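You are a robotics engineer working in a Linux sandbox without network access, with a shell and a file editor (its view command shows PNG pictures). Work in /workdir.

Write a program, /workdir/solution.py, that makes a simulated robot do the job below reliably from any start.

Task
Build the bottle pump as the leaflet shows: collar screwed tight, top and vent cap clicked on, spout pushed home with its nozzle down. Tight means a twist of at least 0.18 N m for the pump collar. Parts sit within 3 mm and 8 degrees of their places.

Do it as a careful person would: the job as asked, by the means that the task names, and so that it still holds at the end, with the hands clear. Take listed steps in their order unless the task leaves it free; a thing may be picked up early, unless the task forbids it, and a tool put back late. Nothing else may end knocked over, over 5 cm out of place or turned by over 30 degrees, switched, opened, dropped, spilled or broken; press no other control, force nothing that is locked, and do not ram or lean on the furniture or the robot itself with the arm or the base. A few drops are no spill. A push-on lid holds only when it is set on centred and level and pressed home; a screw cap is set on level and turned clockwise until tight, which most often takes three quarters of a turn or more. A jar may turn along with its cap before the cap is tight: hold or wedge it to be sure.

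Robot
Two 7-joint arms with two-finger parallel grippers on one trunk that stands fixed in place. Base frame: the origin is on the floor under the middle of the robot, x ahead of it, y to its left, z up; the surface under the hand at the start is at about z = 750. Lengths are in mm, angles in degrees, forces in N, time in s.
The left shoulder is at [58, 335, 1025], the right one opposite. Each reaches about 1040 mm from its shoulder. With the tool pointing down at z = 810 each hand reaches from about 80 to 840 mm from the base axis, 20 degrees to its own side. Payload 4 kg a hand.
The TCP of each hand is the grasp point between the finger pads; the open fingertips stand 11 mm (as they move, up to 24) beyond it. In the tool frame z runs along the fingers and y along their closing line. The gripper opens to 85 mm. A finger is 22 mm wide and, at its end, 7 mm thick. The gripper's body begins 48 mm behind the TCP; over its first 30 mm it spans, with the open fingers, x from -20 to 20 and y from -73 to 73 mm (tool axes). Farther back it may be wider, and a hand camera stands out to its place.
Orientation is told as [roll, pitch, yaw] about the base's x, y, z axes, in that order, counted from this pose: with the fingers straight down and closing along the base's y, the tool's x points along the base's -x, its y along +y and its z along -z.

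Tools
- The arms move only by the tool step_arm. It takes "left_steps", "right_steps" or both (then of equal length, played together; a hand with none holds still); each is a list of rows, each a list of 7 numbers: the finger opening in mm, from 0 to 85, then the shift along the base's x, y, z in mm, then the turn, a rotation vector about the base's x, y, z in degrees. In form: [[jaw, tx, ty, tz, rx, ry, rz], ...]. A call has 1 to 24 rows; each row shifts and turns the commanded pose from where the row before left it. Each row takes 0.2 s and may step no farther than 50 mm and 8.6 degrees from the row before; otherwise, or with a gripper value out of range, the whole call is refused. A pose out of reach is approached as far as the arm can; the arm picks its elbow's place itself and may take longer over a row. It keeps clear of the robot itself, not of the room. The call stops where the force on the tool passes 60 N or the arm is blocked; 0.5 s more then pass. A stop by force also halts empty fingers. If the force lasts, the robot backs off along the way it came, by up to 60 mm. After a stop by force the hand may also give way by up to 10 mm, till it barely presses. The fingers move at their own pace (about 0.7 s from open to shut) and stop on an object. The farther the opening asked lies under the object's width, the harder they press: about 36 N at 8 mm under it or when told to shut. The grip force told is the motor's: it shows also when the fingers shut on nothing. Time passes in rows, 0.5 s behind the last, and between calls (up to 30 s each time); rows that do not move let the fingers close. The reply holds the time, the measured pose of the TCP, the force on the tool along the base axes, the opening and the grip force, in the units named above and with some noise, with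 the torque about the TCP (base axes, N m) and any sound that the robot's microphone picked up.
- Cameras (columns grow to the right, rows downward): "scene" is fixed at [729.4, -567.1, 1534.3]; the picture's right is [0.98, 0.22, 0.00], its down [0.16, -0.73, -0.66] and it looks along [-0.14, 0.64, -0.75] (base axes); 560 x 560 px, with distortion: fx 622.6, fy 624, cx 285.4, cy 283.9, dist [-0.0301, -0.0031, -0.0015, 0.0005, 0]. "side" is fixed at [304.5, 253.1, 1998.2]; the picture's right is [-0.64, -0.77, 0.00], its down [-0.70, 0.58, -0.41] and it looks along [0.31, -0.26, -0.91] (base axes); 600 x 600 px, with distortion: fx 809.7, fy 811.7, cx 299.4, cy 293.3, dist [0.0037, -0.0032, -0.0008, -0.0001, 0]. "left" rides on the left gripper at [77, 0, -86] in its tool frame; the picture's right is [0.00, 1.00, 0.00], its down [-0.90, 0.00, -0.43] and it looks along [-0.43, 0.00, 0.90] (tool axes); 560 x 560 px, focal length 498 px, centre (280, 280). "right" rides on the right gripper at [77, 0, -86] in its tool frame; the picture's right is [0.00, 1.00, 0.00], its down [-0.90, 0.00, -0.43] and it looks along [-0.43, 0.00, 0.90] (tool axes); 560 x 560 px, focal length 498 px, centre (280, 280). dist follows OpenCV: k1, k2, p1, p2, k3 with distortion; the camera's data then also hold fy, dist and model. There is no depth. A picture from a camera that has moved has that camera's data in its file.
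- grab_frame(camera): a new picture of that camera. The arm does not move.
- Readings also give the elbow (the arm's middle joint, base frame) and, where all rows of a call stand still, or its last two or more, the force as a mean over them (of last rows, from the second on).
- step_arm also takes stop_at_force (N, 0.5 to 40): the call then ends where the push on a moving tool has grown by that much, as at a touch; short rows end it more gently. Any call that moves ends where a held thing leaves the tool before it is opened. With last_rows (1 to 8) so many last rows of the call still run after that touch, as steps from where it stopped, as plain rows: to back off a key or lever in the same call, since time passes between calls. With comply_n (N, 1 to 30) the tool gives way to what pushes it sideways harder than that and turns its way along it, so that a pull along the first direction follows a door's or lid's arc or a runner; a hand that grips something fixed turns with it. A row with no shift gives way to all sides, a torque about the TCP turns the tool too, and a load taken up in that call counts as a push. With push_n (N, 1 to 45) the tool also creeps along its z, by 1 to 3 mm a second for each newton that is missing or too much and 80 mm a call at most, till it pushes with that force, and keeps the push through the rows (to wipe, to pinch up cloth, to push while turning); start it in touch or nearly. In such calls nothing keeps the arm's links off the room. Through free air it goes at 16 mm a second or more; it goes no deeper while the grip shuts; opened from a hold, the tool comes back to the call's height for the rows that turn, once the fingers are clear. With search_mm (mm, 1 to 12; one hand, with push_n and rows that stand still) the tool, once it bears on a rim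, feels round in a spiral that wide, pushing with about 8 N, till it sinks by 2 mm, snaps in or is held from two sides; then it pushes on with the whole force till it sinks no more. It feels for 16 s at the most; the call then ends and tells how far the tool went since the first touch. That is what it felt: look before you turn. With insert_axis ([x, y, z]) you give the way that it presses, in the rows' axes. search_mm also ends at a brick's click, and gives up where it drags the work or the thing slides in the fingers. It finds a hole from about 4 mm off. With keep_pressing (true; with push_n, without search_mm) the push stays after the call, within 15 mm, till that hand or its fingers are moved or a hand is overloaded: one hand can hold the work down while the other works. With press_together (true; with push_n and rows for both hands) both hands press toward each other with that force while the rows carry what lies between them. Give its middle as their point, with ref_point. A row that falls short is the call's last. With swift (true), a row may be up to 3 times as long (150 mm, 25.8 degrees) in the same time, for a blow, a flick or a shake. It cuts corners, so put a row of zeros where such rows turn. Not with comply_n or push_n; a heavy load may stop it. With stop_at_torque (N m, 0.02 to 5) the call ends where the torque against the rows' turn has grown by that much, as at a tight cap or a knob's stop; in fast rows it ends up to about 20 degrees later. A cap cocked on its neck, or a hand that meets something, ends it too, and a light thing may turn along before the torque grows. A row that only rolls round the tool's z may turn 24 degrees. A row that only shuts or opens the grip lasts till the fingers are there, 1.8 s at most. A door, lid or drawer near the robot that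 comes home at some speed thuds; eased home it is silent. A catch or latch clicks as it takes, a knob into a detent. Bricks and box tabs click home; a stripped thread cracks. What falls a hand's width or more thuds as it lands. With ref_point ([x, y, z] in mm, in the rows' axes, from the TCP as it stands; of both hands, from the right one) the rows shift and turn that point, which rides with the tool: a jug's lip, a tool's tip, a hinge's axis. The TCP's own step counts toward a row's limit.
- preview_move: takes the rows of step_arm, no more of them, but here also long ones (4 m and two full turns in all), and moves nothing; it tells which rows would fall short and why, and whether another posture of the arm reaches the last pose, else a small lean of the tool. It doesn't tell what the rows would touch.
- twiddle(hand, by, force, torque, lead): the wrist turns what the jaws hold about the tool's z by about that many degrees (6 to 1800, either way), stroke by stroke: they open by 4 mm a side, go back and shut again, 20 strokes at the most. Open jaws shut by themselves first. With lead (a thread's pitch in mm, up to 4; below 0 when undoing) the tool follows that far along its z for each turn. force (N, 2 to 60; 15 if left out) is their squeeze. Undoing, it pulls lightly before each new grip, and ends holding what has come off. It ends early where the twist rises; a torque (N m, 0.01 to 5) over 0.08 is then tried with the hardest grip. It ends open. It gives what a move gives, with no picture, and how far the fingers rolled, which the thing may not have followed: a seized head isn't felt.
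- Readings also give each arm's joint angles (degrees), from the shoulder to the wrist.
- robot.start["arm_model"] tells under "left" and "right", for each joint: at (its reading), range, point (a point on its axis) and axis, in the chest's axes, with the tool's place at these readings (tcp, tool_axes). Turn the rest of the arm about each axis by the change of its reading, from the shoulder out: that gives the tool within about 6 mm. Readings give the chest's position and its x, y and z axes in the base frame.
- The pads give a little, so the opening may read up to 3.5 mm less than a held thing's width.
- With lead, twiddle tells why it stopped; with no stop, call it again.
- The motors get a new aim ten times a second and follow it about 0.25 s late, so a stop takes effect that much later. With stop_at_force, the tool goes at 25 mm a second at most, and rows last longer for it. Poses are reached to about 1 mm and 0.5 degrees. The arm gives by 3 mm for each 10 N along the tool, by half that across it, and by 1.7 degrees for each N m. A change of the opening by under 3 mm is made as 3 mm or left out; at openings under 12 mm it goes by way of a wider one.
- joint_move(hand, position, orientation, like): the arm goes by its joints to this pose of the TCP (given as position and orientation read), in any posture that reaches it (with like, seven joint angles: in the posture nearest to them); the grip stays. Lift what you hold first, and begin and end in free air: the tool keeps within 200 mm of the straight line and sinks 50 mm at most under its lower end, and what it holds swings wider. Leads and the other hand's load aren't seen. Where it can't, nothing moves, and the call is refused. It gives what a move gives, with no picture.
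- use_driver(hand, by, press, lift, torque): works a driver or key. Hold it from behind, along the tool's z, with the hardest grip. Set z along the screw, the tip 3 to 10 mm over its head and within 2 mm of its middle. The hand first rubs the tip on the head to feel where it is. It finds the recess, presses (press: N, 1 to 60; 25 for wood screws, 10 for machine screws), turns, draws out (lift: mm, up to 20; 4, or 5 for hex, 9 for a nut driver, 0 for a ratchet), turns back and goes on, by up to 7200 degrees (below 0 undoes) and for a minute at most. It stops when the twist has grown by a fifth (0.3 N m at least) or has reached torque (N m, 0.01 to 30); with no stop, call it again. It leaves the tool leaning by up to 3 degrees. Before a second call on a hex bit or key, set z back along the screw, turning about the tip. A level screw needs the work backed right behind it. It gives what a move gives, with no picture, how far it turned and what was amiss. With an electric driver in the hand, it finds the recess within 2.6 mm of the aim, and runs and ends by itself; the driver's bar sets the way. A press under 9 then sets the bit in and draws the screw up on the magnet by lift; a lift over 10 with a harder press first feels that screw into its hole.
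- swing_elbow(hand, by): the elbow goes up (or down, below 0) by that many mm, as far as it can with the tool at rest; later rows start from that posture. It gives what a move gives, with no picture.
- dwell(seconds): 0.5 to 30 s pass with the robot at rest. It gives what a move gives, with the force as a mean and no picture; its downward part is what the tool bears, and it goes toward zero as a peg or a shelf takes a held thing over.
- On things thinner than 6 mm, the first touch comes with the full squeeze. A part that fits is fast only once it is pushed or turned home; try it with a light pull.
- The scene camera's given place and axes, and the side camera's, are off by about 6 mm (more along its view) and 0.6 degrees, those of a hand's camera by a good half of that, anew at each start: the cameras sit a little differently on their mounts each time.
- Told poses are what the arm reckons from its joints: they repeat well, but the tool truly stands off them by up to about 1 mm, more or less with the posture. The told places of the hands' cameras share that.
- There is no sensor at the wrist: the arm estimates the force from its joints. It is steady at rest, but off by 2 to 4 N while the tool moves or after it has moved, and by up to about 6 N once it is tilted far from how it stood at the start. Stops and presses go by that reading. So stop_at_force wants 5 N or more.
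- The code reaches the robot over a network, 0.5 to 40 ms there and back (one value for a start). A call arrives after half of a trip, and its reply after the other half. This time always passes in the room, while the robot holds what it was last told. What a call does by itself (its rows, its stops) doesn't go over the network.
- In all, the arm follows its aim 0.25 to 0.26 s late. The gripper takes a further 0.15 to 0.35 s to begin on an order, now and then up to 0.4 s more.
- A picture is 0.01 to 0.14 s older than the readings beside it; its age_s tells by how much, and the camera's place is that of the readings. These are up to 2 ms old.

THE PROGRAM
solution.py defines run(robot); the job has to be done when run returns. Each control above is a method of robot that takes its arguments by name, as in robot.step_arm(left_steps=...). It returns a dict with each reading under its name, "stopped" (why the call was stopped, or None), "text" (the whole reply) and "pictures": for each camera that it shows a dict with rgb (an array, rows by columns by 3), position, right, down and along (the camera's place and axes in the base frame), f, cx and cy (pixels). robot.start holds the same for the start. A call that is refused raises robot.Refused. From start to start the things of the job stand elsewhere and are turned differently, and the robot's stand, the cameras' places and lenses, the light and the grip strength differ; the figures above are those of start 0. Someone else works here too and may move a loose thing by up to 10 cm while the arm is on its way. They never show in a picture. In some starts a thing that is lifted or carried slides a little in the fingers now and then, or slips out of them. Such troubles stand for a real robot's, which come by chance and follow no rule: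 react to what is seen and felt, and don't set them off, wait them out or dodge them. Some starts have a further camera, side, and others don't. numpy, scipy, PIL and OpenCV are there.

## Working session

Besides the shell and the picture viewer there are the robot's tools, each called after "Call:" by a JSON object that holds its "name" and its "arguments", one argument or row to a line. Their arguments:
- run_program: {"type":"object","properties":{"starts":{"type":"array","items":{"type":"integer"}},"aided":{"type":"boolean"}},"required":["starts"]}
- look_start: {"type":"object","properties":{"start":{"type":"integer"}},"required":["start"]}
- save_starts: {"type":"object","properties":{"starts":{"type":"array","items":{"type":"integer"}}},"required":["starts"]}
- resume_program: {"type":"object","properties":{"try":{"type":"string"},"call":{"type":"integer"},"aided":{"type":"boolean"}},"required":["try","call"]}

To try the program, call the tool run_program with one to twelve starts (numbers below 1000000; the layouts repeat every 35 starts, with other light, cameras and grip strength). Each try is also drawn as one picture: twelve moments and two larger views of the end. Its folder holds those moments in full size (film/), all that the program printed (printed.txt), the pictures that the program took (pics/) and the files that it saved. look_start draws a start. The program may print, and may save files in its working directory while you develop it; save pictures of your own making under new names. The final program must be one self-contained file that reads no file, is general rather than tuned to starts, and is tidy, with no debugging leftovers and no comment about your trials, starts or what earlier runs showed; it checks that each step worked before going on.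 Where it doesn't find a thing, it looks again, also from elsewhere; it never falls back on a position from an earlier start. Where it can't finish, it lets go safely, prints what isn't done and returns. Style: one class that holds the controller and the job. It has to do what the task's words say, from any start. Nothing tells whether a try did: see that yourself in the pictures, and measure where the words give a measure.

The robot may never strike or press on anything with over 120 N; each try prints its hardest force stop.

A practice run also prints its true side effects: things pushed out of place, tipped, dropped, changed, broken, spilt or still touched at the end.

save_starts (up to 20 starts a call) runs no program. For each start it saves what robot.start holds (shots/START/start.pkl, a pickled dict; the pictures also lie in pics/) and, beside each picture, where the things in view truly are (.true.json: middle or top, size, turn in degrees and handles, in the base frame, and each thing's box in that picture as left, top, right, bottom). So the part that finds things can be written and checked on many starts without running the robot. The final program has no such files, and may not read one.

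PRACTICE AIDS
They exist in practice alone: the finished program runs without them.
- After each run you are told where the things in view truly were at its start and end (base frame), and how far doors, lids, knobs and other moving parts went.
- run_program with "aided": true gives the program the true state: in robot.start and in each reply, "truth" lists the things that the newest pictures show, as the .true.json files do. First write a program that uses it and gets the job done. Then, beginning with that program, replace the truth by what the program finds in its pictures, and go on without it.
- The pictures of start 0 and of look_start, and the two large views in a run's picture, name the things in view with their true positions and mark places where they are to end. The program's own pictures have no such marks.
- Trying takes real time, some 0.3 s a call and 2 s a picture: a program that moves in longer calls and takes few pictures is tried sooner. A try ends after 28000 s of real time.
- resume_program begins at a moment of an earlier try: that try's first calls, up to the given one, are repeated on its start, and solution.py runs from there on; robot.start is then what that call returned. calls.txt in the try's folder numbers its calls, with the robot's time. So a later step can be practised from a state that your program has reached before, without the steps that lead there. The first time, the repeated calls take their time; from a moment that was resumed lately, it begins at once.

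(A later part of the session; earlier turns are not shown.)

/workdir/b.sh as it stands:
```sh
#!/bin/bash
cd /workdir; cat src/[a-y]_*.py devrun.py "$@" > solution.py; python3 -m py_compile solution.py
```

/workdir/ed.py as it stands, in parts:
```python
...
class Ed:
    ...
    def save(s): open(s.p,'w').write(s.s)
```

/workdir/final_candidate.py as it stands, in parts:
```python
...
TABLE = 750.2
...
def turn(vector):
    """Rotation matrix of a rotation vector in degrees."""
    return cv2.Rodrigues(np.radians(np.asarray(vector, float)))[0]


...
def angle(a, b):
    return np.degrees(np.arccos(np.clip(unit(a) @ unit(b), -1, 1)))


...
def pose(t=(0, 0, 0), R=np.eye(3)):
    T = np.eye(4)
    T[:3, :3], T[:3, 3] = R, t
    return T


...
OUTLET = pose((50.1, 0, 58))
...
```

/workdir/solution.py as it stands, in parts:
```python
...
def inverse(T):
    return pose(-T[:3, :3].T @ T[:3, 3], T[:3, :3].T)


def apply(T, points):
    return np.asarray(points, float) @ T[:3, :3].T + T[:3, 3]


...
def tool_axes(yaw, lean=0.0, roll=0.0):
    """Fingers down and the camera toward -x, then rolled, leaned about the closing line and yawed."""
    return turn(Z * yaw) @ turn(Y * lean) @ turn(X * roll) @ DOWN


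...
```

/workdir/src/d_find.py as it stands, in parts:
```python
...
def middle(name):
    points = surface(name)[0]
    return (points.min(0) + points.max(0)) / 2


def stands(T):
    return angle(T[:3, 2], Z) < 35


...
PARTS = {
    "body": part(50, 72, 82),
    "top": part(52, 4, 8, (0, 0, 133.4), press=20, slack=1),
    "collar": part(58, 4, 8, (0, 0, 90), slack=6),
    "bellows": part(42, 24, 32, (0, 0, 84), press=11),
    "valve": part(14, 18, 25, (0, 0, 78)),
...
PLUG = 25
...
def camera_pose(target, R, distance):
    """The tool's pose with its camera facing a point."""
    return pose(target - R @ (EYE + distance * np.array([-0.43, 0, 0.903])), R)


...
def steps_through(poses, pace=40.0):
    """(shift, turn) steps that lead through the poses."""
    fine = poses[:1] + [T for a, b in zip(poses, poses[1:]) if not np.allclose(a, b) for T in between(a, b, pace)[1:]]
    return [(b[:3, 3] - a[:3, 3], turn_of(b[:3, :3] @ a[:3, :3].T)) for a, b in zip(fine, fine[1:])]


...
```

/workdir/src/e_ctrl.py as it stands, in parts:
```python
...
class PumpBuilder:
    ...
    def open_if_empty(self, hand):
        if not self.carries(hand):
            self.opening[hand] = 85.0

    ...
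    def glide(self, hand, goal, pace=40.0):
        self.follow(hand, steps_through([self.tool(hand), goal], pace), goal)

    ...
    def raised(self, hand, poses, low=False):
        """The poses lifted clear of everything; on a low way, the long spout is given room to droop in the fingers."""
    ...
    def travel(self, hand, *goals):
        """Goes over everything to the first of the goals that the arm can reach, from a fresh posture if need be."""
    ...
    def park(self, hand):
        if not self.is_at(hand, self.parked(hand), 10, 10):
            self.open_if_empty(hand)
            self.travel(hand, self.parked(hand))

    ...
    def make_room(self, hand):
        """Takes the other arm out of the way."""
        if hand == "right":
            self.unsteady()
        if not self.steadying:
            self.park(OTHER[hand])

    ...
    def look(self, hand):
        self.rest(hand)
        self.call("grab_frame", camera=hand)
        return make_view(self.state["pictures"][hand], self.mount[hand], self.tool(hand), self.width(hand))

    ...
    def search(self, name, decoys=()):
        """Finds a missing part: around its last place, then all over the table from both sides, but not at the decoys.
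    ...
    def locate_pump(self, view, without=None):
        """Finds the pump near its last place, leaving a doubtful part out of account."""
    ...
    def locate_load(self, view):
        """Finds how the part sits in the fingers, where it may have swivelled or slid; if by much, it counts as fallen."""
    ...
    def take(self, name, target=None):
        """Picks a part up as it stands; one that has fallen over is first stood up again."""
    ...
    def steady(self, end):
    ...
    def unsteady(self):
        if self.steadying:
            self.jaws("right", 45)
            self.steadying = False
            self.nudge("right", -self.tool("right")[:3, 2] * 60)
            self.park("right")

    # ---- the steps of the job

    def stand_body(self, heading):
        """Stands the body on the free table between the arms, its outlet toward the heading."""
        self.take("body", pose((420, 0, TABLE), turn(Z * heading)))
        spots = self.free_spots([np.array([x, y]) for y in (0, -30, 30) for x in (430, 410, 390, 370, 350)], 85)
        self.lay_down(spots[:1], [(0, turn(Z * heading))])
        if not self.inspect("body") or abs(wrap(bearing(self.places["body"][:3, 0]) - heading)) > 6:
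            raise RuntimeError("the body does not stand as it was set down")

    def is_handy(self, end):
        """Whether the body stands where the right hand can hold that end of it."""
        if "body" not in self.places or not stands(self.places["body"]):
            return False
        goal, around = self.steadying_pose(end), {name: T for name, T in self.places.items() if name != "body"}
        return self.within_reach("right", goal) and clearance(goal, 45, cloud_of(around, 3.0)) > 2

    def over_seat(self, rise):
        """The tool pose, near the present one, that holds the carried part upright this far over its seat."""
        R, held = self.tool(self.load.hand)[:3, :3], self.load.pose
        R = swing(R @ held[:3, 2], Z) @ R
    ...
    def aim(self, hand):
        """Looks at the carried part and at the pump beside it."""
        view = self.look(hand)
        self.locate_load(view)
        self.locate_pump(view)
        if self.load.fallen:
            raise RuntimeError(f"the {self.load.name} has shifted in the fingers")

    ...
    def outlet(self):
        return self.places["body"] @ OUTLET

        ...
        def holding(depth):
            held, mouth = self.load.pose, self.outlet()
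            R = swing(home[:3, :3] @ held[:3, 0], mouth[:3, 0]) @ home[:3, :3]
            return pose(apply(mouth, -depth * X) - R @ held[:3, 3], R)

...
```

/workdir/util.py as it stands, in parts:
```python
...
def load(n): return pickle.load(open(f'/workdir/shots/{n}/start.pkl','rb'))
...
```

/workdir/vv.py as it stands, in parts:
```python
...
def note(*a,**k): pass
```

```bash
cd /workdir && python3 - <<'E'
import json,glob,os
for f in sorted(glob.glob('runs/062_start182/pics/*.json')):
    d=json.load(open(f))
    print(os.path.basename(f), {k:(v if not isinstance(v,list) else [round(x) if abs(x)>2 else round(x,2) for x in v]) for k,v in d.items() if k in('position','time_s','call')})
E
```

```text
000_left.json {'position': [410, 357, 1146]}
000_right.json {'position': [372, -100, 1178]}
000_scene.json {'position': [763, 658, 1502]}
000_side.json {'position': [234, 118, 1706]}
012_left.json {'position': [619, 421, 1201]}
017_left.json {'position': [620, 291, 1201]}
021_left.json {'position': [618, 162, 1200]}
026_left.json {'position': [620, 31, 1201]}
030_left.json {'position': [619, -100, 1200]}
036_left.json {'position': [592, -11, 1022]}
041_left.json {'position': [618, 32, 966]}
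061_left.json {'position': [458, -18, 1019]}
065_left.json {'position': [424, -54, 965]}
070_left.json {'position': [310, -54, 1001]}
075_left.json {'position': [371, 0.0, 1090]}
079_left.json {'position': [521, 36, 958]}
084_left.json {'position': [430, 57, 1002]}
092_right.json {'position': [429, -56, 1002]}
096_right.json {'position': [371, 0.2, 1089]}
1001_left.json {'position': [834, 389, 1022]}
1005_left.json {'position': [700, 421, 1130]}
1009_left.json {'position': [739, 325, 1130]}
1013_left.json {'position': [641, 453, 1180]}
1017_left.json {'position': [679, 241, 1181]}
101_right.json {'position': [325, 146, 957]}
1021_left.json {'position': [678, 22, 1181]}
1025_left.json {'position': [401, 460, 1180]}
1029_left.json {'position': [399, 242, 1181]}
1033_left.json {'position': [398, 21, 1180]}
1039_right.json {'position': [682, 19, 1179]}
1043_right.json {'position': [680, -200, 1180]}
1047_right.json {'position': [641, -415, 1180]}
1051_right.json {'position': [400, 19, 1181]}
1055_right.json {'position': [401, -200, 1180]}
105_right.json {'position': [310, 56, 1002]}
1060_right.json {'position': [400, -421, 1179]}
1066_left.json {'position': [700, 421, 1132]}
1070_left.json {'position': [740, 325, 1131]}
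1074_left.json {'position': [640, 452, 1180]}
1078_left.json {'position': [678, 241, 1181]}
1082_left.json {'position': [680, 21, 1180]}
1086_left.json {'position': [399, 461, 1180]}
1090_left.json {'position': [400, 241, 1180]}
1094_left.json {'position': [399, 21, 1181]}
1100_right.json {'position': [680, 20, 1180]}
1104_right.json {'position': [681, -200, 1179]}
1108_right.json {'position': [641, -415, 1180]}
1112_right.json {'position': [400, 20, 1179]}
1116_right.json {'position': [400, -201, 1180]}
1121_right.json {'position': [400, -420, 1180]}
1130_left.json {'position': [700, 420, 1130]}
1134_left.json {'position': [740, 324, 1130]}
1138_left.json {'position': [640, 454, 1181]}
1142_left.json {'position': [680, 241, 1180]}
1146_left.json {'position': [679, 22, 1180]}
114_left.json {'position': [523, 456, 944]}
1150_left.json {'position': [399, 460, 1180]}
1154_left.json {'position': [400, 241, 1180]}
1158_left.json {'position': [399, 21, 1180]}
1164_right.json {'position': [679, 19, 1179]}
1168_right.json {'position': [680, -201, 1179]}
1172_right.json {'position': [641, -415, 1179]}
1176_right.json {'position': [399, 19, 1180]}
1180_right.json {'position': [401, -200, 1180]}
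1185_right.json {'position': [402, -421, 1180]}
118_left.json {'position': [559, 420, 890]}
133_left.json {'position': [366, -44, 984]}
140_left.json {'position': [366, -44, 983]}
153_left.json {'position': [363, -33, 971]}
163_left.json {'position': [279, -18, 1019]}
168_left.json {'position': [314, -54, 964]}
189_left.json {'position': [439, -16, 1020]}
193_left.json {'position': [405, -52, 965]}
199_left.json {'position': [654, 177, 963]}
203_left.json {'position': [640, 128, 909]}
215_left.json {'position': [379, -29, 994]}
225_left.json {'position': [402, -54, 987]}
231_left.json {'position': [653, 160, 976]}
235_left.json {'position': [667, 206, 921]}
248_left.json {'position': [376, -25, 1014]}
259_left.json {'position': [403, -53, 997]}
265_left.json {'position': [641, -22, 948]}
269_left.json {'position': [694, -9, 900]}
282_left.json {'position': [372, -24, 1012]}
296_left.json {'position': [401, -56, 1006]}
302_left.json {'position': [696, -82, 991]}
306_left.json {'position': [721, -37, 936]}
319_left.json {'position': [369, -17, 1036]}
334_left.json {'position': [405, -51, 1021]}
339_left.json {'position': [684, -28, 950]}
343_left.json {'position': [683, -77, 895]}
356_left.json {'position': [361, -13, 1027]}
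370_left.json {'position': [398, -61, 1019]}
375_left.json {'position': [325, 75, 1028]}
381_left.json {'position': [325, 76, 1028]}
482_left.json {'position': [353, 78, 1020]}
492_left.json {'position': [532, -118, 955]}
496_left.json {'position': [567, -83, 900]}
508_left.json {'position': [365, -16, 1026]}
523_left.json {'position': [400, -59, 1035]}
528_left.json {'position': [665, 74, 938]}
532_left.json {'position': [689, 127, 892]}
545_left.json {'position': [416, 120, 1032]}
551_left.json {'position': [416, 121, 1032]}
563_left.json {'position': [373, 165, 1131]}
567_left.json {'position': [375, 46, 1130]}
571_left.json {'position': [640, 452, 1182]}
575_left.json {'position': [678, 241, 1181]}
579_left.json {'position': [680, 21, 1180]}
583_left.json {'position': [399, 462, 1180]}
587_left.json {'position': [399, 241, 1181]}
591_left.json {'position': [399, 21, 1180]}
598_right.json {'position': [680, 19, 1180]}
602_right.json {'position': [680, -200, 1180]}
606_right.json {'position': [640, -415, 1179]}
610_right.json {'position': [400, 18, 1181]}
614_right.json {'position': [400, -200, 1179]}
618_right.json {'position': [400, -421, 1181]}
624_left.json {'position': [375, 165, 1131]}
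628_left.json {'position': [374, 44, 1130]}
632_left.json {'position': [640, 453, 1181]}
637_left.json {'position': [679, 242, 1180]}
641_left.json {'position': [679, 21, 1180]}
645_left.json {'position': [398, 461, 1181]}
649_left.json {'position': [400, 242, 1180]}
653_left.json {'position': [400, 21, 1181]}
659_right.json {'position': [680, 21, 1180]}
663_right.json {'position': [680, -201, 1180]}
667_right.json {'position': [640, -415, 1179]}
672_right.json {'position': [400, 20, 1180]}
676_right.json {'position': [400, -200, 1180]}
680_right.json {'position': [400, -421, 1180]}
689_left.json {'position': [374, 166, 1130]}
693_left.json {'position': [375, 46, 1130]}
697_left.json {'position': [640, 453, 1181]}
701_left.json {'position': [679, 241, 1180]}
705_left.json {'position': [680, 21, 1180]}
709_left.json {'position': [398, 462, 1181]}
714_left.json {'position': [400, 241, 1181]}
718_left.json {'position': [399, 20, 1181]}
724_right.json {'position': [679, 19, 1180]}
728_right.json {'position': [681, -201, 1180]}
732_right.json {'position': [642, -415, 1181]}
736_right.json {'position': [400, 18, 1180]}
740_right.json {'position': [400, -200, 1180]}
744_right.json {'position': [400, -421, 1180]}
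750_left.json {'position': [374, 165, 1130]}
755_left.json {'position': [374, 46, 1130]}
759_left.json {'position': [496, 271, 1013]}
763_left.json {'position': [494, 331, 1130]}
767_left.json {'position': [495, 213, 1131]}
771_left.json {'position': [640, 453, 1180]}
775_left.json {'position': [678, 242, 1181]}
779_left.json {'position': [680, 21, 1180]}
783_left.json {'position': [398, 460, 1181]}
787_left.json {'position': [399, 242, 1181]}
791_left.json {'position': [400, 21, 1180]}
798_right.json {'position': [682, 19, 1181]}
802_right.json {'position': [680, -200, 1180]}
806_right.json {'position': [641, -414, 1180]}
810_right.json {'position': [401, 19, 1179]}
814_right.json {'position': [400, -201, 1181]}
818_right.json {'position': [400, -421, 1179]}
824_left.json {'position': [494, 333, 1131]}
828_left.json {'position': [493, 212, 1131]}
832_left.json {'position': [640, 452, 1180]}
836_left.json {'position': [679, 241, 1180]}
840_left.json {'position': [680, 21, 1181]}
844_left.json {'position': [848, 385, 1016]}
849_left.json {'position': [728, 427, 1130]}
853_left.json {'position': [726, 326, 1131]}
857_left.json {'position': [640, 454, 1180]}
861_left.json {'position': [679, 240, 1181]}
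865_left.json {'position': [679, 20, 1180]}
869_left.json {'position': [400, 462, 1181]}
873_left.json {'position': [400, 241, 1180]}
877_left.json {'position': [400, 23, 1181]}
883_right.json {'position': [680, 20, 1179]}
887_right.json {'position': [680, -200, 1180]}
891_right.json {'position': [642, -416, 1180]}
895_right.json {'position': [400, 20, 1179]}
899_right.json {'position': [399, -200, 1180]}
904_right.json {'position': [401, -420, 1179]}
913_left.json {'position': [727, 428, 1132]}
917_left.json {'position': [727, 327, 1130]}
921_left.json {'position': [640, 452, 1180]}
925_left.json {'position': [679, 241, 1181]}
929_left.json {'position': [679, 21, 1180]}
933_left.json {'position': [399, 459, 1181]}
937_left.json {'position': [399, 242, 1180]}
941_left.json {'position': [400, 21, 1180]}
947_right.json {'position': [680, 18, 1181]}
952_right.json {'position': [681, -200, 1180]}
956_right.json {'position': [640, -416, 1180]}
960_right.json {'position': [400, 18, 1181]}
964_right.json {'position': [400, -200, 1180]}
968_right.json {'position': [401, -420, 1180]}
974_left.json {'position': [728, 428, 1131]}
978_left.json {'position': [726, 326, 1130]}
982_left.json {'position': [929, 588, 1007]}
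986_left.json {'position': [711, 581, 1131]}
990_left.json {'position': [739, 507, 1131]}
995_left.json {'position': [691, 392, 978]}
```

```bash
cd /workdir && python3 - <<'E'
from PIL import Image
d='runs/062_start182/pics/'
names=['532_left','545_left','551_left','563_left','567_left','591_left']
W=Image.new('RGB',(3*560,2*560))
for i,n in enumerate(names):
    W.paste(Image.open(d+n+'.png').convert('RGB'),((i%3)*560,(i//3)*560))
W.save('/tmp/m182.png')
E
sed -n 470,497p runs/062_start182/calls.txt
```

```text
470 655.2 s step_arm
471 657.8 s step_arm
472 658.6 s step_arm
473 659.7 s step_arm
474 660.7 s step_arm
475 660.7 s preview_move
476 661.9 s step_arm
477 662.7 s step_arm
478 662.7 s grab_frame
479 675.1 s preview_move
480 675.2 s preview_move
481 678.5 s step_arm
482 679.2 s step_arm
483 679.2 s grab_frame
484 679.6 s preview_move
485 680.9 s step_arm
486 681.6 s step_arm
487 681.7 s grab_frame
488 692.7 s preview_move
489 692.8 s preview_move
490 694.4 s step_arm
491 695.8 s step_arm
492 696.9 s step_arm
493 697.8 s step_arm
494 698.0 s preview_move
495 698.0 s preview_move
496 703.4 s step_arm
497 707.5 s step_arm
```

View /tmp/m182.png

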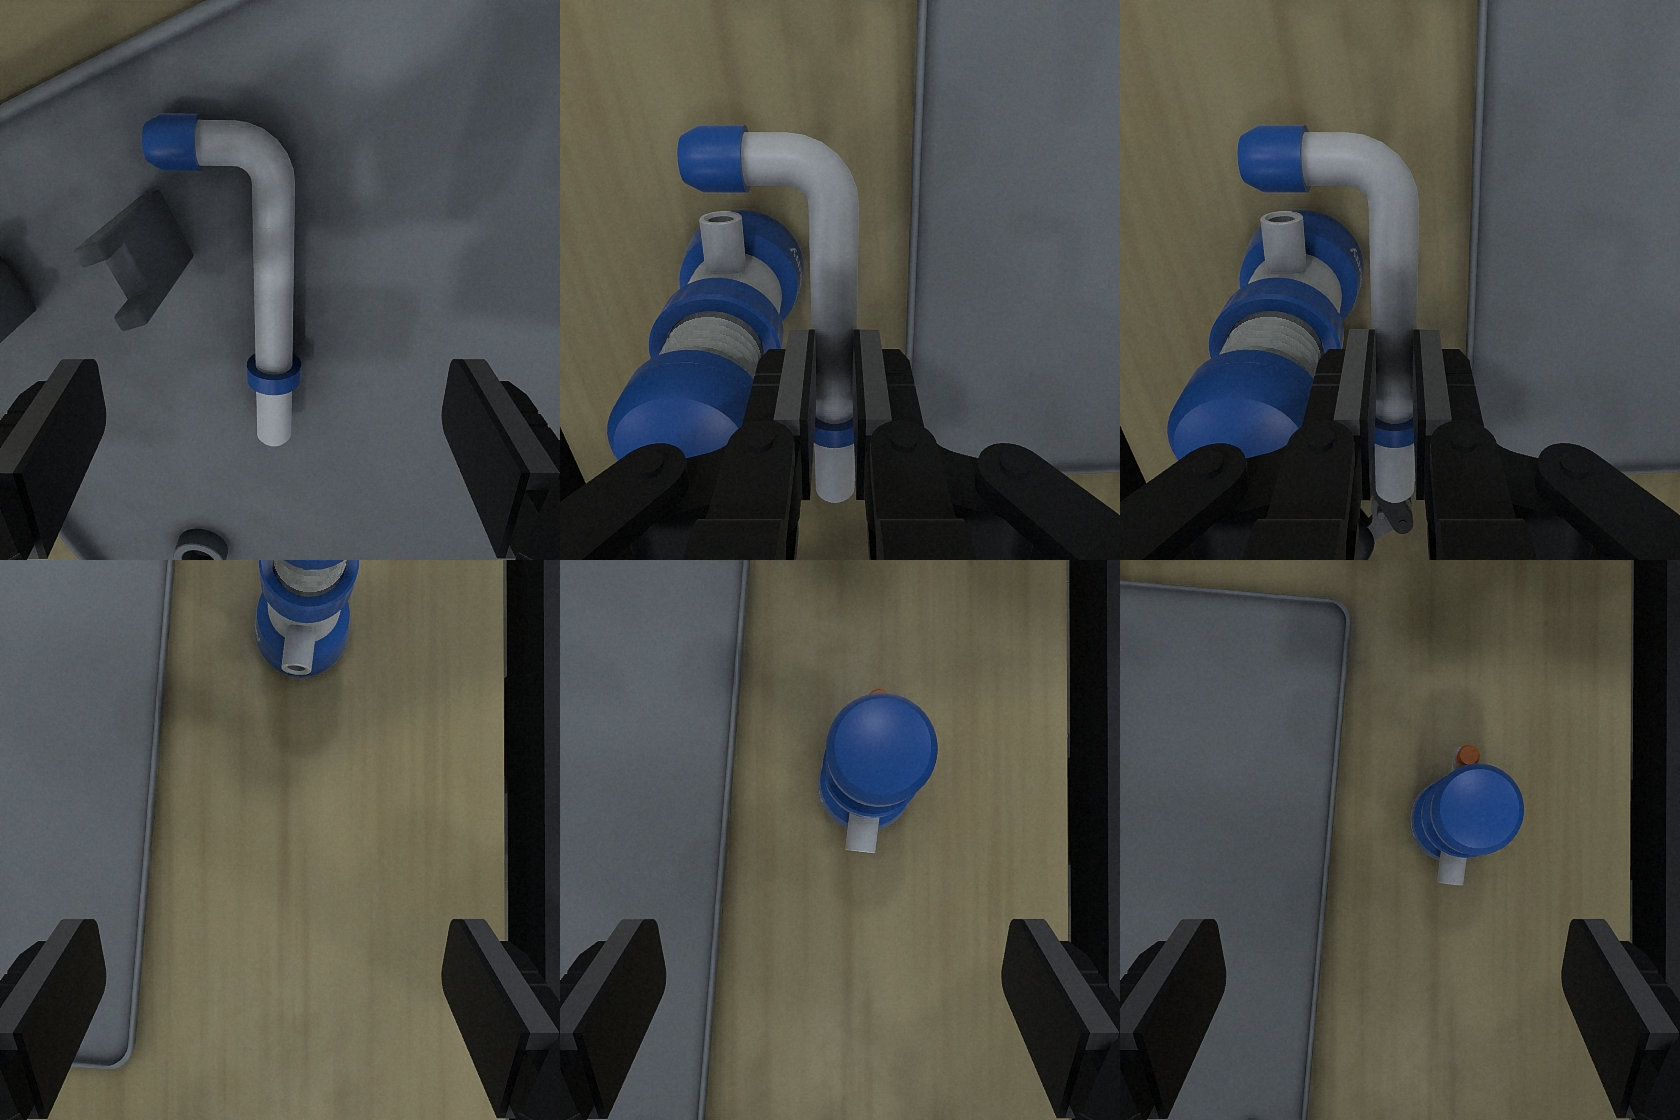

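```bash
cd /workdir && grep -H "Stopped because" runs/0[3-6]*/printed.txt | cut -c1-150 | tail -30; echo; for r in 051 052 059 061 062; do for d in runs/${r}_*; do grep -h "left the fingers" $d/printed.txt | sed 's/.*because the //; s/ has left.*//' | tr '\n' ',' ; echo -n ' | '; done; echo; done; grep -n "def pick" -A 24 src/e_ctrl.py; grep -n "def plug_in_spout" -A 36 src/e_ctrl.py;  grep -n "def aim" -A 12 src/e_ctrl.py
```

```text
runs/030_start2/printed.txt:Stopped because there is no way to take hold of the spout. Not done: push the spout home, nozzle down.
runs/031_start2/printed.txt:Stopped because the spout does not hold with its nozzle down. Not done: push the spout home, nozzle down.
runs/031_start3/printed.txt:Stopped because the body does not stay where it is seen. Not done: stand the body between the arms; set up the left camera
runs/031_start4/printed.txt:Stopped because the vent cap is nowhere to be seen. Not done: click the vent cap on; let go of the pump; turn the body rou
runs/031_start5/printed.txt:Stopped because the body is nowhere to be seen. Not done: click the vent cap on; let go of the pump; turn the body round; 
runs/032_start3/printed.txt:Stopped because the valve is nowhere to be seen. Not done: put the valve in; put the spring in; put the spring cap on; put
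runs/033_start10/printed.txt:Stopped because the vent cap is nowhere to be seen. Not done: click the vent cap on; let go of the pump; turn the body ro
runs/033_start3/printed.txt:Stopped because there is no place to set the spout down. Not done: push the spout home, nozzle down.
runs/033_start8/printed.txt:Stopped because the spring does not stay where it is seen. Not done: put the spring in; put the spring cap on; put the bel
runs/034_start10/printed.txt:Stopped because there is no place to set the spring cap down. Not done: put the spring cap on; put the bellows on; put th
runs/034_start14/printed.txt:Stopped because the left arm cannot reach [ 620.  -68. 1089.]. Not done: survey the table; stand the body between the arm
runs/038_start11/printed.txt:Stopped because there is no way to take hold of the bellows. Not done: put the bellows on; put the collar on; screw the c
runs/038_start13/printed.txt:Stopped because the bellows is nowhere to be seen. Not done: put the bellows on; put the collar on; screw the collar tigh
runs/038_start14/printed.txt:Stopped because the right arm has no way to where it is needed. Not done: put the collar on; screw the collar tight; clic
runs/038_start15/printed.txt:Stopped because the top does not stay where it is seen. Not done: click the top on; push the spout home, nozzle down.
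runs/038_start16/printed.txt:Stopped because the bellows is nowhere to be seen. Not done: put the bellows on; put the collar on; screw the collar tigh
runs/038_start19/printed.txt:Stopped because the body is nowhere to be seen. Not done: screw the collar tight; click the top on; push the spout home, 
runs/039_start13/printed.txt:Stopped because the body did not stand still for the camera. Not done: set up the left camera; set up the right camera; c
runs/039_start17/printed.txt:Stopped because the top does not stay where it is seen. Not done: click the top on; push the spout home, nozzle down.
runs/039_start20/printed.txt:Stopped because there is no way to take hold of the spring. Not done: put the spring in; put the spring cap on; put the b
runs/039_start21/printed.txt:Stopped because the spring cap does not stay where it is seen. Not done: put the spring cap on; put the bellows on; put t
runs/039_start22/printed.txt:Stopped because the collar has left the fingers. Not done: put the collar on; screw the collar tight; click the top on; p
runs/040_start2/printed.txt:Stopped because the collar is nowhere to be seen. Not done: put the collar on; screw the collar tight; click the top on; p
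runs/040_start24/printed.txt:Stopped because the spout does not hold with its nozzle down. Not done: push the spout home, nozzle down.
runs/045_start53/printed.txt:Stopped because the body is nowhere to be seen. Not done: stand the body between the arms; set up the left camera; set up
runs/046_start75/printed.txt:Stopped because the left arm has no way to where it is needed. Not done: put the spring in; put the spring cap on; put th
runs/047_start83/printed.txt:Stopped because the spout does not stay where it is seen. Not done: push the spout home, nozzle down.
runs/052_start154/printed.txt:Stopped because the spout is nowhere to be seen. Not done: push the spout home, nozzle down.
runs/059_start124/printed.txt:Stopped because the body is nowhere to be seen. Not done: put the collar on; screw the collar tight; click the top on; p
runs/062_start182/printed.txt:Stopped because the spout is nowhere to be seen. Not done: push the spout home, nozzle down.

 |  |  |  |  |  |  |  |  |  |  |  | 
 | body, | vent cap, |  | valve,bellows, | spout, |  | valve,top, |  | spout, | collar,spout, |  | 
[221 p32 274s] TROUBLE the spring,spring, |  | [506 p58 732s] TROUBLE the spout,spout, |  |  |  | [280 p38 355s] TROUBLE the spring cap,spring cap, | [112 p19 160s] TROUBLE the vent cap,vent cap,[297 p42 396s] TROUBLE the spring,spring,[382 p53 513s] TROUBLE the spring cap,spring cap, | [78 p11 103s] TROUBLE the body,body, |  |  | [199 p28 264s] TROUBLE the valve,valve,[567 p62 796s] TROUBLE the spout,spout, | 
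[554 p60 755s] TROUBLE the spout,spout, | [192 p28 260s] TROUBLE the valve,valve,[219 p33 300s] TROUBLE the valve,valve, |  | [598 p65 819s] TROUBLE the spout,spout, | [190 p28 242s] TROUBLE the valve,valve, |  | [526 p56 739s] TROUBLE the spout,spout,[552 p60 779s] TROUBLE the spout,spout,[596 p66 842s] TROUBLE the spout,spout, |  | [332 p49 428s] TROUBLE the bellows,bellows, |  | [251 p36 331s] TROUBLE the spring cap,spring cap,[275 p40 365s] TROUBLE the spring cap,spring cap,[299 p44 398s] TROUBLE the spring cap,spring cap, | [542 p57 764s] TROUBLE the spout,spout, | 
spout, | spout, |  |  | spring,spout, |  |  |  |  |  |  |  | 
483:    def pick(self, name, target=None):
484-        """Takes a part with the hand that suits it, and that can bring it to the target pose if there is one."""
485-        self.unsteady()
486-        for hand in HANDS:
487-            if self.state[hand + "_joint angles"][WRIST_BEND] < 0:
488-                self.unwind(hand)
489-        decoys = []
490-        for leans in ((25, -10), (-10, 25), (25, -10), (5, -15), (25, -10)):
491-            if name in self.missing:
492-                self.search(name, decoys[1:])
493-            hands = self.inspect_stray(name, leans) if name in self.strays else self.inspect(name, target)
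494-            if hands:
495-                return self.grasp(name, *self.plan_grasp(name, hands, target))
496-            if name in self.missing:
497-                decoys.append(apply(self.places[name], surface(name)[0]))
498-        raise RuntimeError(f"the {name} does not stay where it is seen")
499-
500-    def grasp(self, name, hand, goal, opening):
501-        spec, T = PARTS[name], self.places[name]
502-        over = goal @ pose(-Z * (apply(T, surface(name)[0])[:, 2].max() - goal[2, 3] + 30) / -goal[2, 2])
503-        self.opening[hand] = opening
504-        self.travel(hand, over)
505-        self.settle(hand, over, 0.7)
506-        if self.creep(hand, goal):
507-            self.jaws(hand, spec.width - 8)
803:    def plug_in_spout(self):
804-        """Slides the spout most of the way into the outlet, whichever way its nozzle points."""
805-        hand, home = self.fetch("spout")
806-
807-        def holding(depth):
808-            held, mouth = self.load.pose, self.outlet()
809-            R = swing(home[:3, :3] @ held[:3, 0], mouth[:3, 0]) @ home[:3, :3]
810-            return pose(apply(mouth, -depth * X) - R @ held[:3, 3], R)
811-
812-        for attempt in range(6):
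813-            self.travel(hand, *self.raised(hand, [camera_pose(apply(self.places["body"], (20, -55, 60)), home[:3, :3], 240)]))
814-            self.aim(hand)
815-            if not self.steadying:
816-                self.steady(-1)
817-                self.aim(hand)
818-            self.travel(hand, holding(-30))
819-            self.locate_load(self.look(hand))
820-            mouth = self.outlet()
821-            offset = mouth[:3, :3] @ turn(X * 137 * attempt) @ Z * 0.8 * np.sqrt(attempt)
822-            self.settle(hand, shifted(holding(-4), offset))
823-            T = inverse(mouth) @ self.push_load(-mouth[:3, 0] * 22, 10)
824-            note("plug", T[:3, 3].round(1), self.force(hand))
825-            if T[0, 3] < -14 or self.has_slipped_out():
826-                self.fitted["spout"] = OUTLET @ pose(T[0, 3] * X, swing(T[:3, 0], X) @ T[:3, :3])
827-                self.load = None
828-                self.jaws(hand, 30)
829-                return
830-            self.glide(hand, holding(-30))
831-        raise RuntimeError("the spout does not enter the outlet")
832-
833-    def on_spout(self, roll):
834-        """The left hand's pose across the plugged-in spout, rolled about it."""
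835-        T = self.outlet() @ pose((self.fitted["spout"][0, 3] - OUTLET[0, 3] + 58) * X, turn(X * roll))
836-        return T @ grip_pose(-7 * Z, tool_axes(180), PARTS["spout"].width)
837-
838-    def check_spout(self):
839-        """Looks at the spout in the outlet; returns its depth and the turn of its nozzle from straight down."""
652:    def aim(self, hand):
653-        """Looks at the carried part and at the pump beside it."""
654-        view = self.look(hand)
655-        self.locate_load(view)
656-        self.locate_pump(view)
657-        if self.load.fallen:
658-            raise RuntimeError(f"the {self.load.name} has shifted in the fingers")
659-
660-    def push_load(self, shift, force):
661-        """Pushes the carried part toward its place, where it may stay even if it slips; returns its pose."""
662-        load, self.load = self.load, None
663-        self.nudge(load.hand, shift, 3, stop_at_force=force)
664-        self.load = load
```

```bash
cd /workdir && rm -rf src_bak11 && cp -r src src_bak11 && cp solution.py final_062.py && grep -n "def fetch" -A 22 src/e_ctrl.py && grep -n "OUTLET" src/b_shapes.py src/d_find.py | head -5 && python3 - <<'E'
import re
p='src/e_ctrl.py'
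s=open(p).read()
def rep(a,b):
    global s
    assert s.count(a)==1,(s.count(a),a)
    s=s.replace(a,b)
rep('''                self.search(name, decoys[1:])
            hands =''','''                self.search(name, decoys[1:])
            if name == "spout":
                self.prepare_for_spout()
            hands =''')
rep('''            self.park("right")

    # ---- the steps of the job
''','''            self.park("right")

    def hold_and_locate(self):
        """Steadies the pump, and sees from over its outlet where it then stands."""
        self.make_room("left")
        self.open_if_empty("left")
        lookout = camera_pose(apply(self.places["body"], (20, -55, 60)), self.outlet()[:3, :3] @ tool_axes(180), 240)
        self.travel("left", *self.raised("left", [lookout]))
        self.locate_pump(self.look("left"))
        self.steady(-1)
        self.locate_pump(self.look("left"))

    def prepare_for_spout(self):
        """Holds the pump ready, so that the spout can go to it low over the table, unless it lies near the right hand."""
        ahead, aside, _ = apply(inverse(self.places["body"]) @ self.places["spout"], middle("spout"))
        if ahead - aside / 2 < 100:
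            self.unsteady()
        elif not self.steadying:
            self.hold_and_locate()

    # ---- the steps of the job
''')
rep('''    def aim(self, hand):
        """Looks at the carried part and at the pump beside it."""
        view = self.look(hand)
        self.locate_load(view)
        self.locate_pump(view)
''','''    def aim(self, hand, pump_in_view=True):
        """Looks at the carried part and at the pump beside it."""
        view = self.look(hand)
        self.locate_load(view)
        if pump_in_view:
            self.locate_pump(view)
''')
rep('''        for attempt in range(6):
            self.travel(hand, *self.raised(hand, [camera_pose(apply(self.places["body"], (20, -55, 60)), home[:3, :3], 240)]))
            self.aim(hand)
            if not self.steadying:
                self.steady(-1)
                self.aim(hand)
            self.travel(hand, holding(-30))
            self.locate_load(self.look(hand))
            mouth = self.outlet()
''','''        if not self.steadying:
            self.hold_and_locate()
        self.travel(hand, holding(-30))
        for attempt in range(6):
            self.aim(hand, pump_in_view=False)
            self.glide(hand, holding(-20))
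            self.aim(hand, pump_in_view=False)
            mouth = self.outlet()
''')
open(p,'w').write(s)
E
```

```text
634:    def fetch(self, name):
635-        """Takes a part so that it can go onto the pump; returns the hand and its pose with the part in place."""
636-        for _ in range(3):
637-            hand = self.take(name)
638-            body, held = self.places["body"], self.load.pose
639-            if name == "spout":
640-                homes = [body @ OUTLET @ pose(-PLUG * X, turn(X * roll)) @ inverse(held) for roll in range(0, 360, 5)]
641-                options = [(angle(T[:3, 2], -Z) / 5, hand, T) for T in homes if held[0, 0] > 0]
642-            else:
643-                seats = [body @ pose(PARTS[name].seat, turn(Z * yaw)) @ inverse(held) for yaw in range(0, 360, 10)]
644-                options = [((name == "vent cap") * angle(T[:3, 0], body[:3, 0]) / 20, hand, T) for T in seats]
645-            if hand == "left" or name not in ("spout", "vent cap"):
646-                _, goal = self.choose(name, options, PARTS[name].width, 8, wanted=3)
647-                if goal is not None:
648-                    return hand, goal
649-            self.lay_aside()
650-        raise RuntimeError(f"the {name} cannot be held the right way")
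651-
652-    def aim(self, hand):
653-        """Looks at the carried part and at the pump beside it."""
654-        view = self.look(hand)
655-        self.locate_load(view)
656-        self.locate_pump(view)
src/b_shapes.py:134:OUTLET = pose((50.1, 0, 58))
src/b_shapes.py:141:             turned([(6.4, -27), (9.4, -27), (9.4, 0), (8.2, 0), (6.4, -1.8)], "white", OUTLET @ pose(R=turn(Y * 90))),
```

```bash
cd /workdir && python3 - <<'E'
p='src/e_ctrl.py'
s=open(p).read()
def rep(a,b):
    global s
    assert s.count(a)==1,(s.count(a),a)
    s=s.replace(a,b)
rep('''        for _ in range(3):
            hand = self.take(name)
            body, held = self.places["body"], self.load.pose
            if name == "spout":
                homes = [body @ OUTLET @ pose(-PLUG * X, turn(X * roll)) @ inverse(held) for roll in range(0, 360, 5)]
                options = [(angle(T[:3, 2], -Z) / 5, hand, T) for T in homes if held[0, 0] > 0]
            else:
                seats = [body @ pose(PARTS[name].seat, turn(Z * yaw)) @ inverse(held) for yaw in range(0, 360, 10)]
                options = [((name == "vent cap") * angle(T[:3, 0], body[:3, 0]) / 20, hand, T) for T in seats]
            if hand == "left" or name not in ("spout", "vent cap"):
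''','''        for attempt in range(3):
            hand = self.take(name)
            body, held = self.places["body"], self.load.pose
            if name == "spout":
                suitable = hand == "left" and held[0, 0] > 0 and (self.steadying or attempt > 0)
                homes = [body @ OUTLET @ pose(-PLUG * X, turn(X * roll)) @ inverse(held) for roll in range(0, 360, 5)]
                options = [(angle(T[:3, 2], -Z) / 5, hand, T) for T in homes]
            else:
                suitable = hand == "left" or name != "vent cap"
                seats = [body @ pose(PARTS[name].seat, turn(Z * yaw)) @ inverse(held) for yaw in range(0, 360, 10)]
                options = [((name == "vent cap") * angle(T[:3, 0], body[:3, 0]) / 20, hand, T) for T in seats]
            if suitable:
''')
open(p,'w').write(s)
E
cat devrun.py | head -80; ./b.sh; grep -n "def route" -A 22 src/e_ctrl.py
```

```text
import pickle,time,sys
np.set_printoptions(suppress=True,linewidth=200)
_S=None; _LOG=[]; DROPS={}
def TN(name): return name if name in('vent cap','spring cap') else 'pump '+name
def note(*a,T=None,truth=None,picture=False):
    s=_S; out=[f'{x:.2f}' if isinstance(x,(float,np.floating)) else str(x) for x in a]
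    if T is not None and TN(a[1]) in s.tr:
        t=s.tr[TN(a[1])]; out.append('err %s tilt %.0f/%d'%((apply(T,middle(a[1]))-t['centre']).round(1),angle(T[:3,2],Z),t['tilt']))
    elif T is not None: out.append('at %s tilt %.0f'%(apply(T,middle(a[1])).round(),angle(T[:3,2],Z)))
    if truth and TN(truth) in s.tr: out.append(str((s.tr[TN(truth)]['foot_top_z'],s.tr[TN(truth)]['yaw'])))
    line=f"[{s.ncall} p{s.npic} {s.state['time_s']:.0f}s] "+' '.join(out)
    open('log.txt','a').write(line+'\n')
    if a[0] in('TROUBLE','HEARD'): print(line[:150])
class Dev(PumpBuilder):
    def __init__(s,robot):
        super().__init__(robot); s.tr={k['name']:k for k in robot.start.get('truth') or []}; s.ncall=0; s.npic=0; s.held=set(); s.drops=None
    def call(s,control,**a):
        r=super().call(control,**a); s.ncall+=1
        if s.load: s.held.add(TN(s.load.name))
        for k in s.state.get('truth') or []:
            o=s.tr.get(k['name']); s.tr[k['name']]=k
            if o and not(s.load and TN(s.load.name)==k['name']) and k['name'] not in map(TN,s.fitted):
                d=np.array(k['centre'])-o['centre']
                if np.linalg.norm(d)>4 and k['name'] not in s.held: note('   MOVED',k['name'],d.round(),'to',np.round(k['centre']),'tilt',k['tilt'],'yaw',o['yaw'],k['yaw'])
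                s.held.discard(k['name'])
        if r: note('   stop',r[:110])
        if s.state.get('heard'): note('   heard',s.state['heard'])
        return r
    def can_play(s,h,steps):
        ok=super().can_play(h,steps); s.ncall+=bool(steps)
        if not ok: note('   no route',h)
        return ok
    def survey(s):
        super().survey()
        if 'leaflet' in s.places and 'pump leaflet' in s.tr: note('leaflet',(apply(s.places['leaflet'],[0,96.5,0])[:2]-s.tr['pump leaflet']['centre'][:2]).round())
        else: note('leaflet','leaflet' in s.places,s.tr.get('pump leaflet',{}).get('centre'))
    def look(s,hand):
        v=super().look(hand); s.npic+=1
        p=dict(s.state['pictures'][hand]); p['rgb']=cv2.imencode('.png',p['rgb'])[1]
        pickle.dump(dict(p=p,hand=hand,l={k:x for k,x in s.state.items() if k!='pictures'},tr=s.tr,mount=s.mount,places=s.places,fitted=s.fitted,load=s.load and vars(s.load)),open(f'p{s.npic:03d}.pkl','wb'))
        return v
def run(robot):
    global _S
    _S=Dev(robot); t=time.time(); _S.build(); print('calls',_S.ncall,'pics',_S.npic,'real %.0f cpu %.0f'%(time.time()-t,time.process_time()))
133:    def route(self, hand, *goals):
134-        """Steps over everything to the first goal, if the arm can follow them and go on to the other goals.
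135-
136-        The hand turns the way that does not wind the wrist up. A part is carried slowly, and no higher than need be.
137-        """
138-        start, goal, loaded = self.tool(hand), goals[0], self.carries(hand)
139-        sweep = wrap(bearing(goal[:3, 3] - self.shoulder[hand]) - bearing(start[:3, 3] - self.shoulder[hand]))
140-        long_way = abs(self.winding(hand, start) + tilt_and_twist(start, goal)[1] + sweep - self.winding(hand, goal)) > 180
141-        poses = self.raised(hand, between(start, goal, 29, long_way), loaded and "body" not in self.missing)
142-        steps = steps_through([start, *poses, goal], 16 if loaded else 40)
143-        return steps if self.can_play(hand, steps + steps_through(list(goals))) else None
144-
145-    def raised(self, hand, poses, low=False):
146-        """The poses lifted clear of everything; on a low way, the long spout is given room to droop in the fingers."""
147-        carried = hand_points(self.opening[hand])
148-        if self.carries(hand):
149-            for droop in (-35, 0, 35) if low and self.load.name == "spout" else (0,):
150-                held = moved(self.load.pose, np.r_[0, 0, 0, Y * droop], np.eye(3), Z * fingertip(self.width(hand)))
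151-                carried = np.vstack([carried, apply(held, surface(self.load.name, 6)[0])])
152-        return lifted(poses, carried, cloud_of(self.things(), 4.0), low)
153-
154-    def travel(self, hand, *goals):
155-        """Goes over everything to the first of the goals that the arm can reach, from a fresh posture if need be."""
```

```bash
cd /workdir && python3 - <<'E'
p='src/e_ctrl.py'
s=open(p).read()
a='''        steps = steps_through([start, *poses, goal], 16 if loaded else 40)
'''
assert s.count(a)==1
s=s.replace(a,a+'''        note("carry", self.load.name, [round(T[2, 3] - TABLE) for T in poses]) if loaded and self.load.name == "spout" else 0
''')
open(p,'w').write(s)
E
./b.sh; cat final.py | head -30
```

```text
import glob,re,ast
parts=[''.join(l for l in open(f) if not re.match(r'\s*note\(',l)).strip('\n') for f in sorted(glob.glob('/workdir/src/*.py'))]
s='\n\n\n'.join(parts)+'\n'
open('/workdir/solution.py','w').write(s)
t=ast.parse(s)
loads={n.id for n in ast.walk(t) if isinstance(n,ast.Name) and isinstance(n.ctx,ast.Load)}
attrs={n.attr for n in ast.walk(t) if isinstance(n,ast.Attribute) and isinstance(n.ctx,ast.Load)}
for n in t.body:
    names=[]
    if isinstance(n,(ast.FunctionDef,ast.ClassDef)): names=[n.name]
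    if isinstance(n,ast.Assign): names=[x.id for x in ast.walk(n) if isinstance(x,ast.Name) and isinstance(x.ctx,ast.Store) and x.id.isupper()]
    if isinstance(n,(ast.Import,ast.ImportFrom)): names=[a.asname or a.name for a in n.names]
    for x in names:
        if x not in loads and x!='run': print('unused',x)
    if isinstance(n,ast.ClassDef):
        for m in n.body:
            if isinstance(m,ast.FunctionDef) and m.name not in attrs and m.name!='__init__': print('unused method',m.name)
for f in ast.walk(t):
    if isinstance(f,ast.FunctionDef):
        st={n.id for n in ast.walk(f) if isinstance(n,ast.Name) and isinstance(n.ctx,ast.Store)}|{a.arg for a in f.args.args}
        ld={n.id for n in ast.walk(f) if isinstance(n,ast.Name) and isinstance(n.ctx,ast.Load)}
        if st-ld-{'_','self'}: print('unused local',f.name,st-ld-{'_','self'})
print('unused attrs',{n.attr for n in ast.walk(t) if isinstance(n,ast.Attribute) and isinstance(n.ctx,ast.Store)}-attrs)
print(len(s.splitlines()),'lines; longest',sorted(map(len,s.splitlines()))[-12:], 'over 130:',sum(len(l)>130 for l in s.splitlines()))
```

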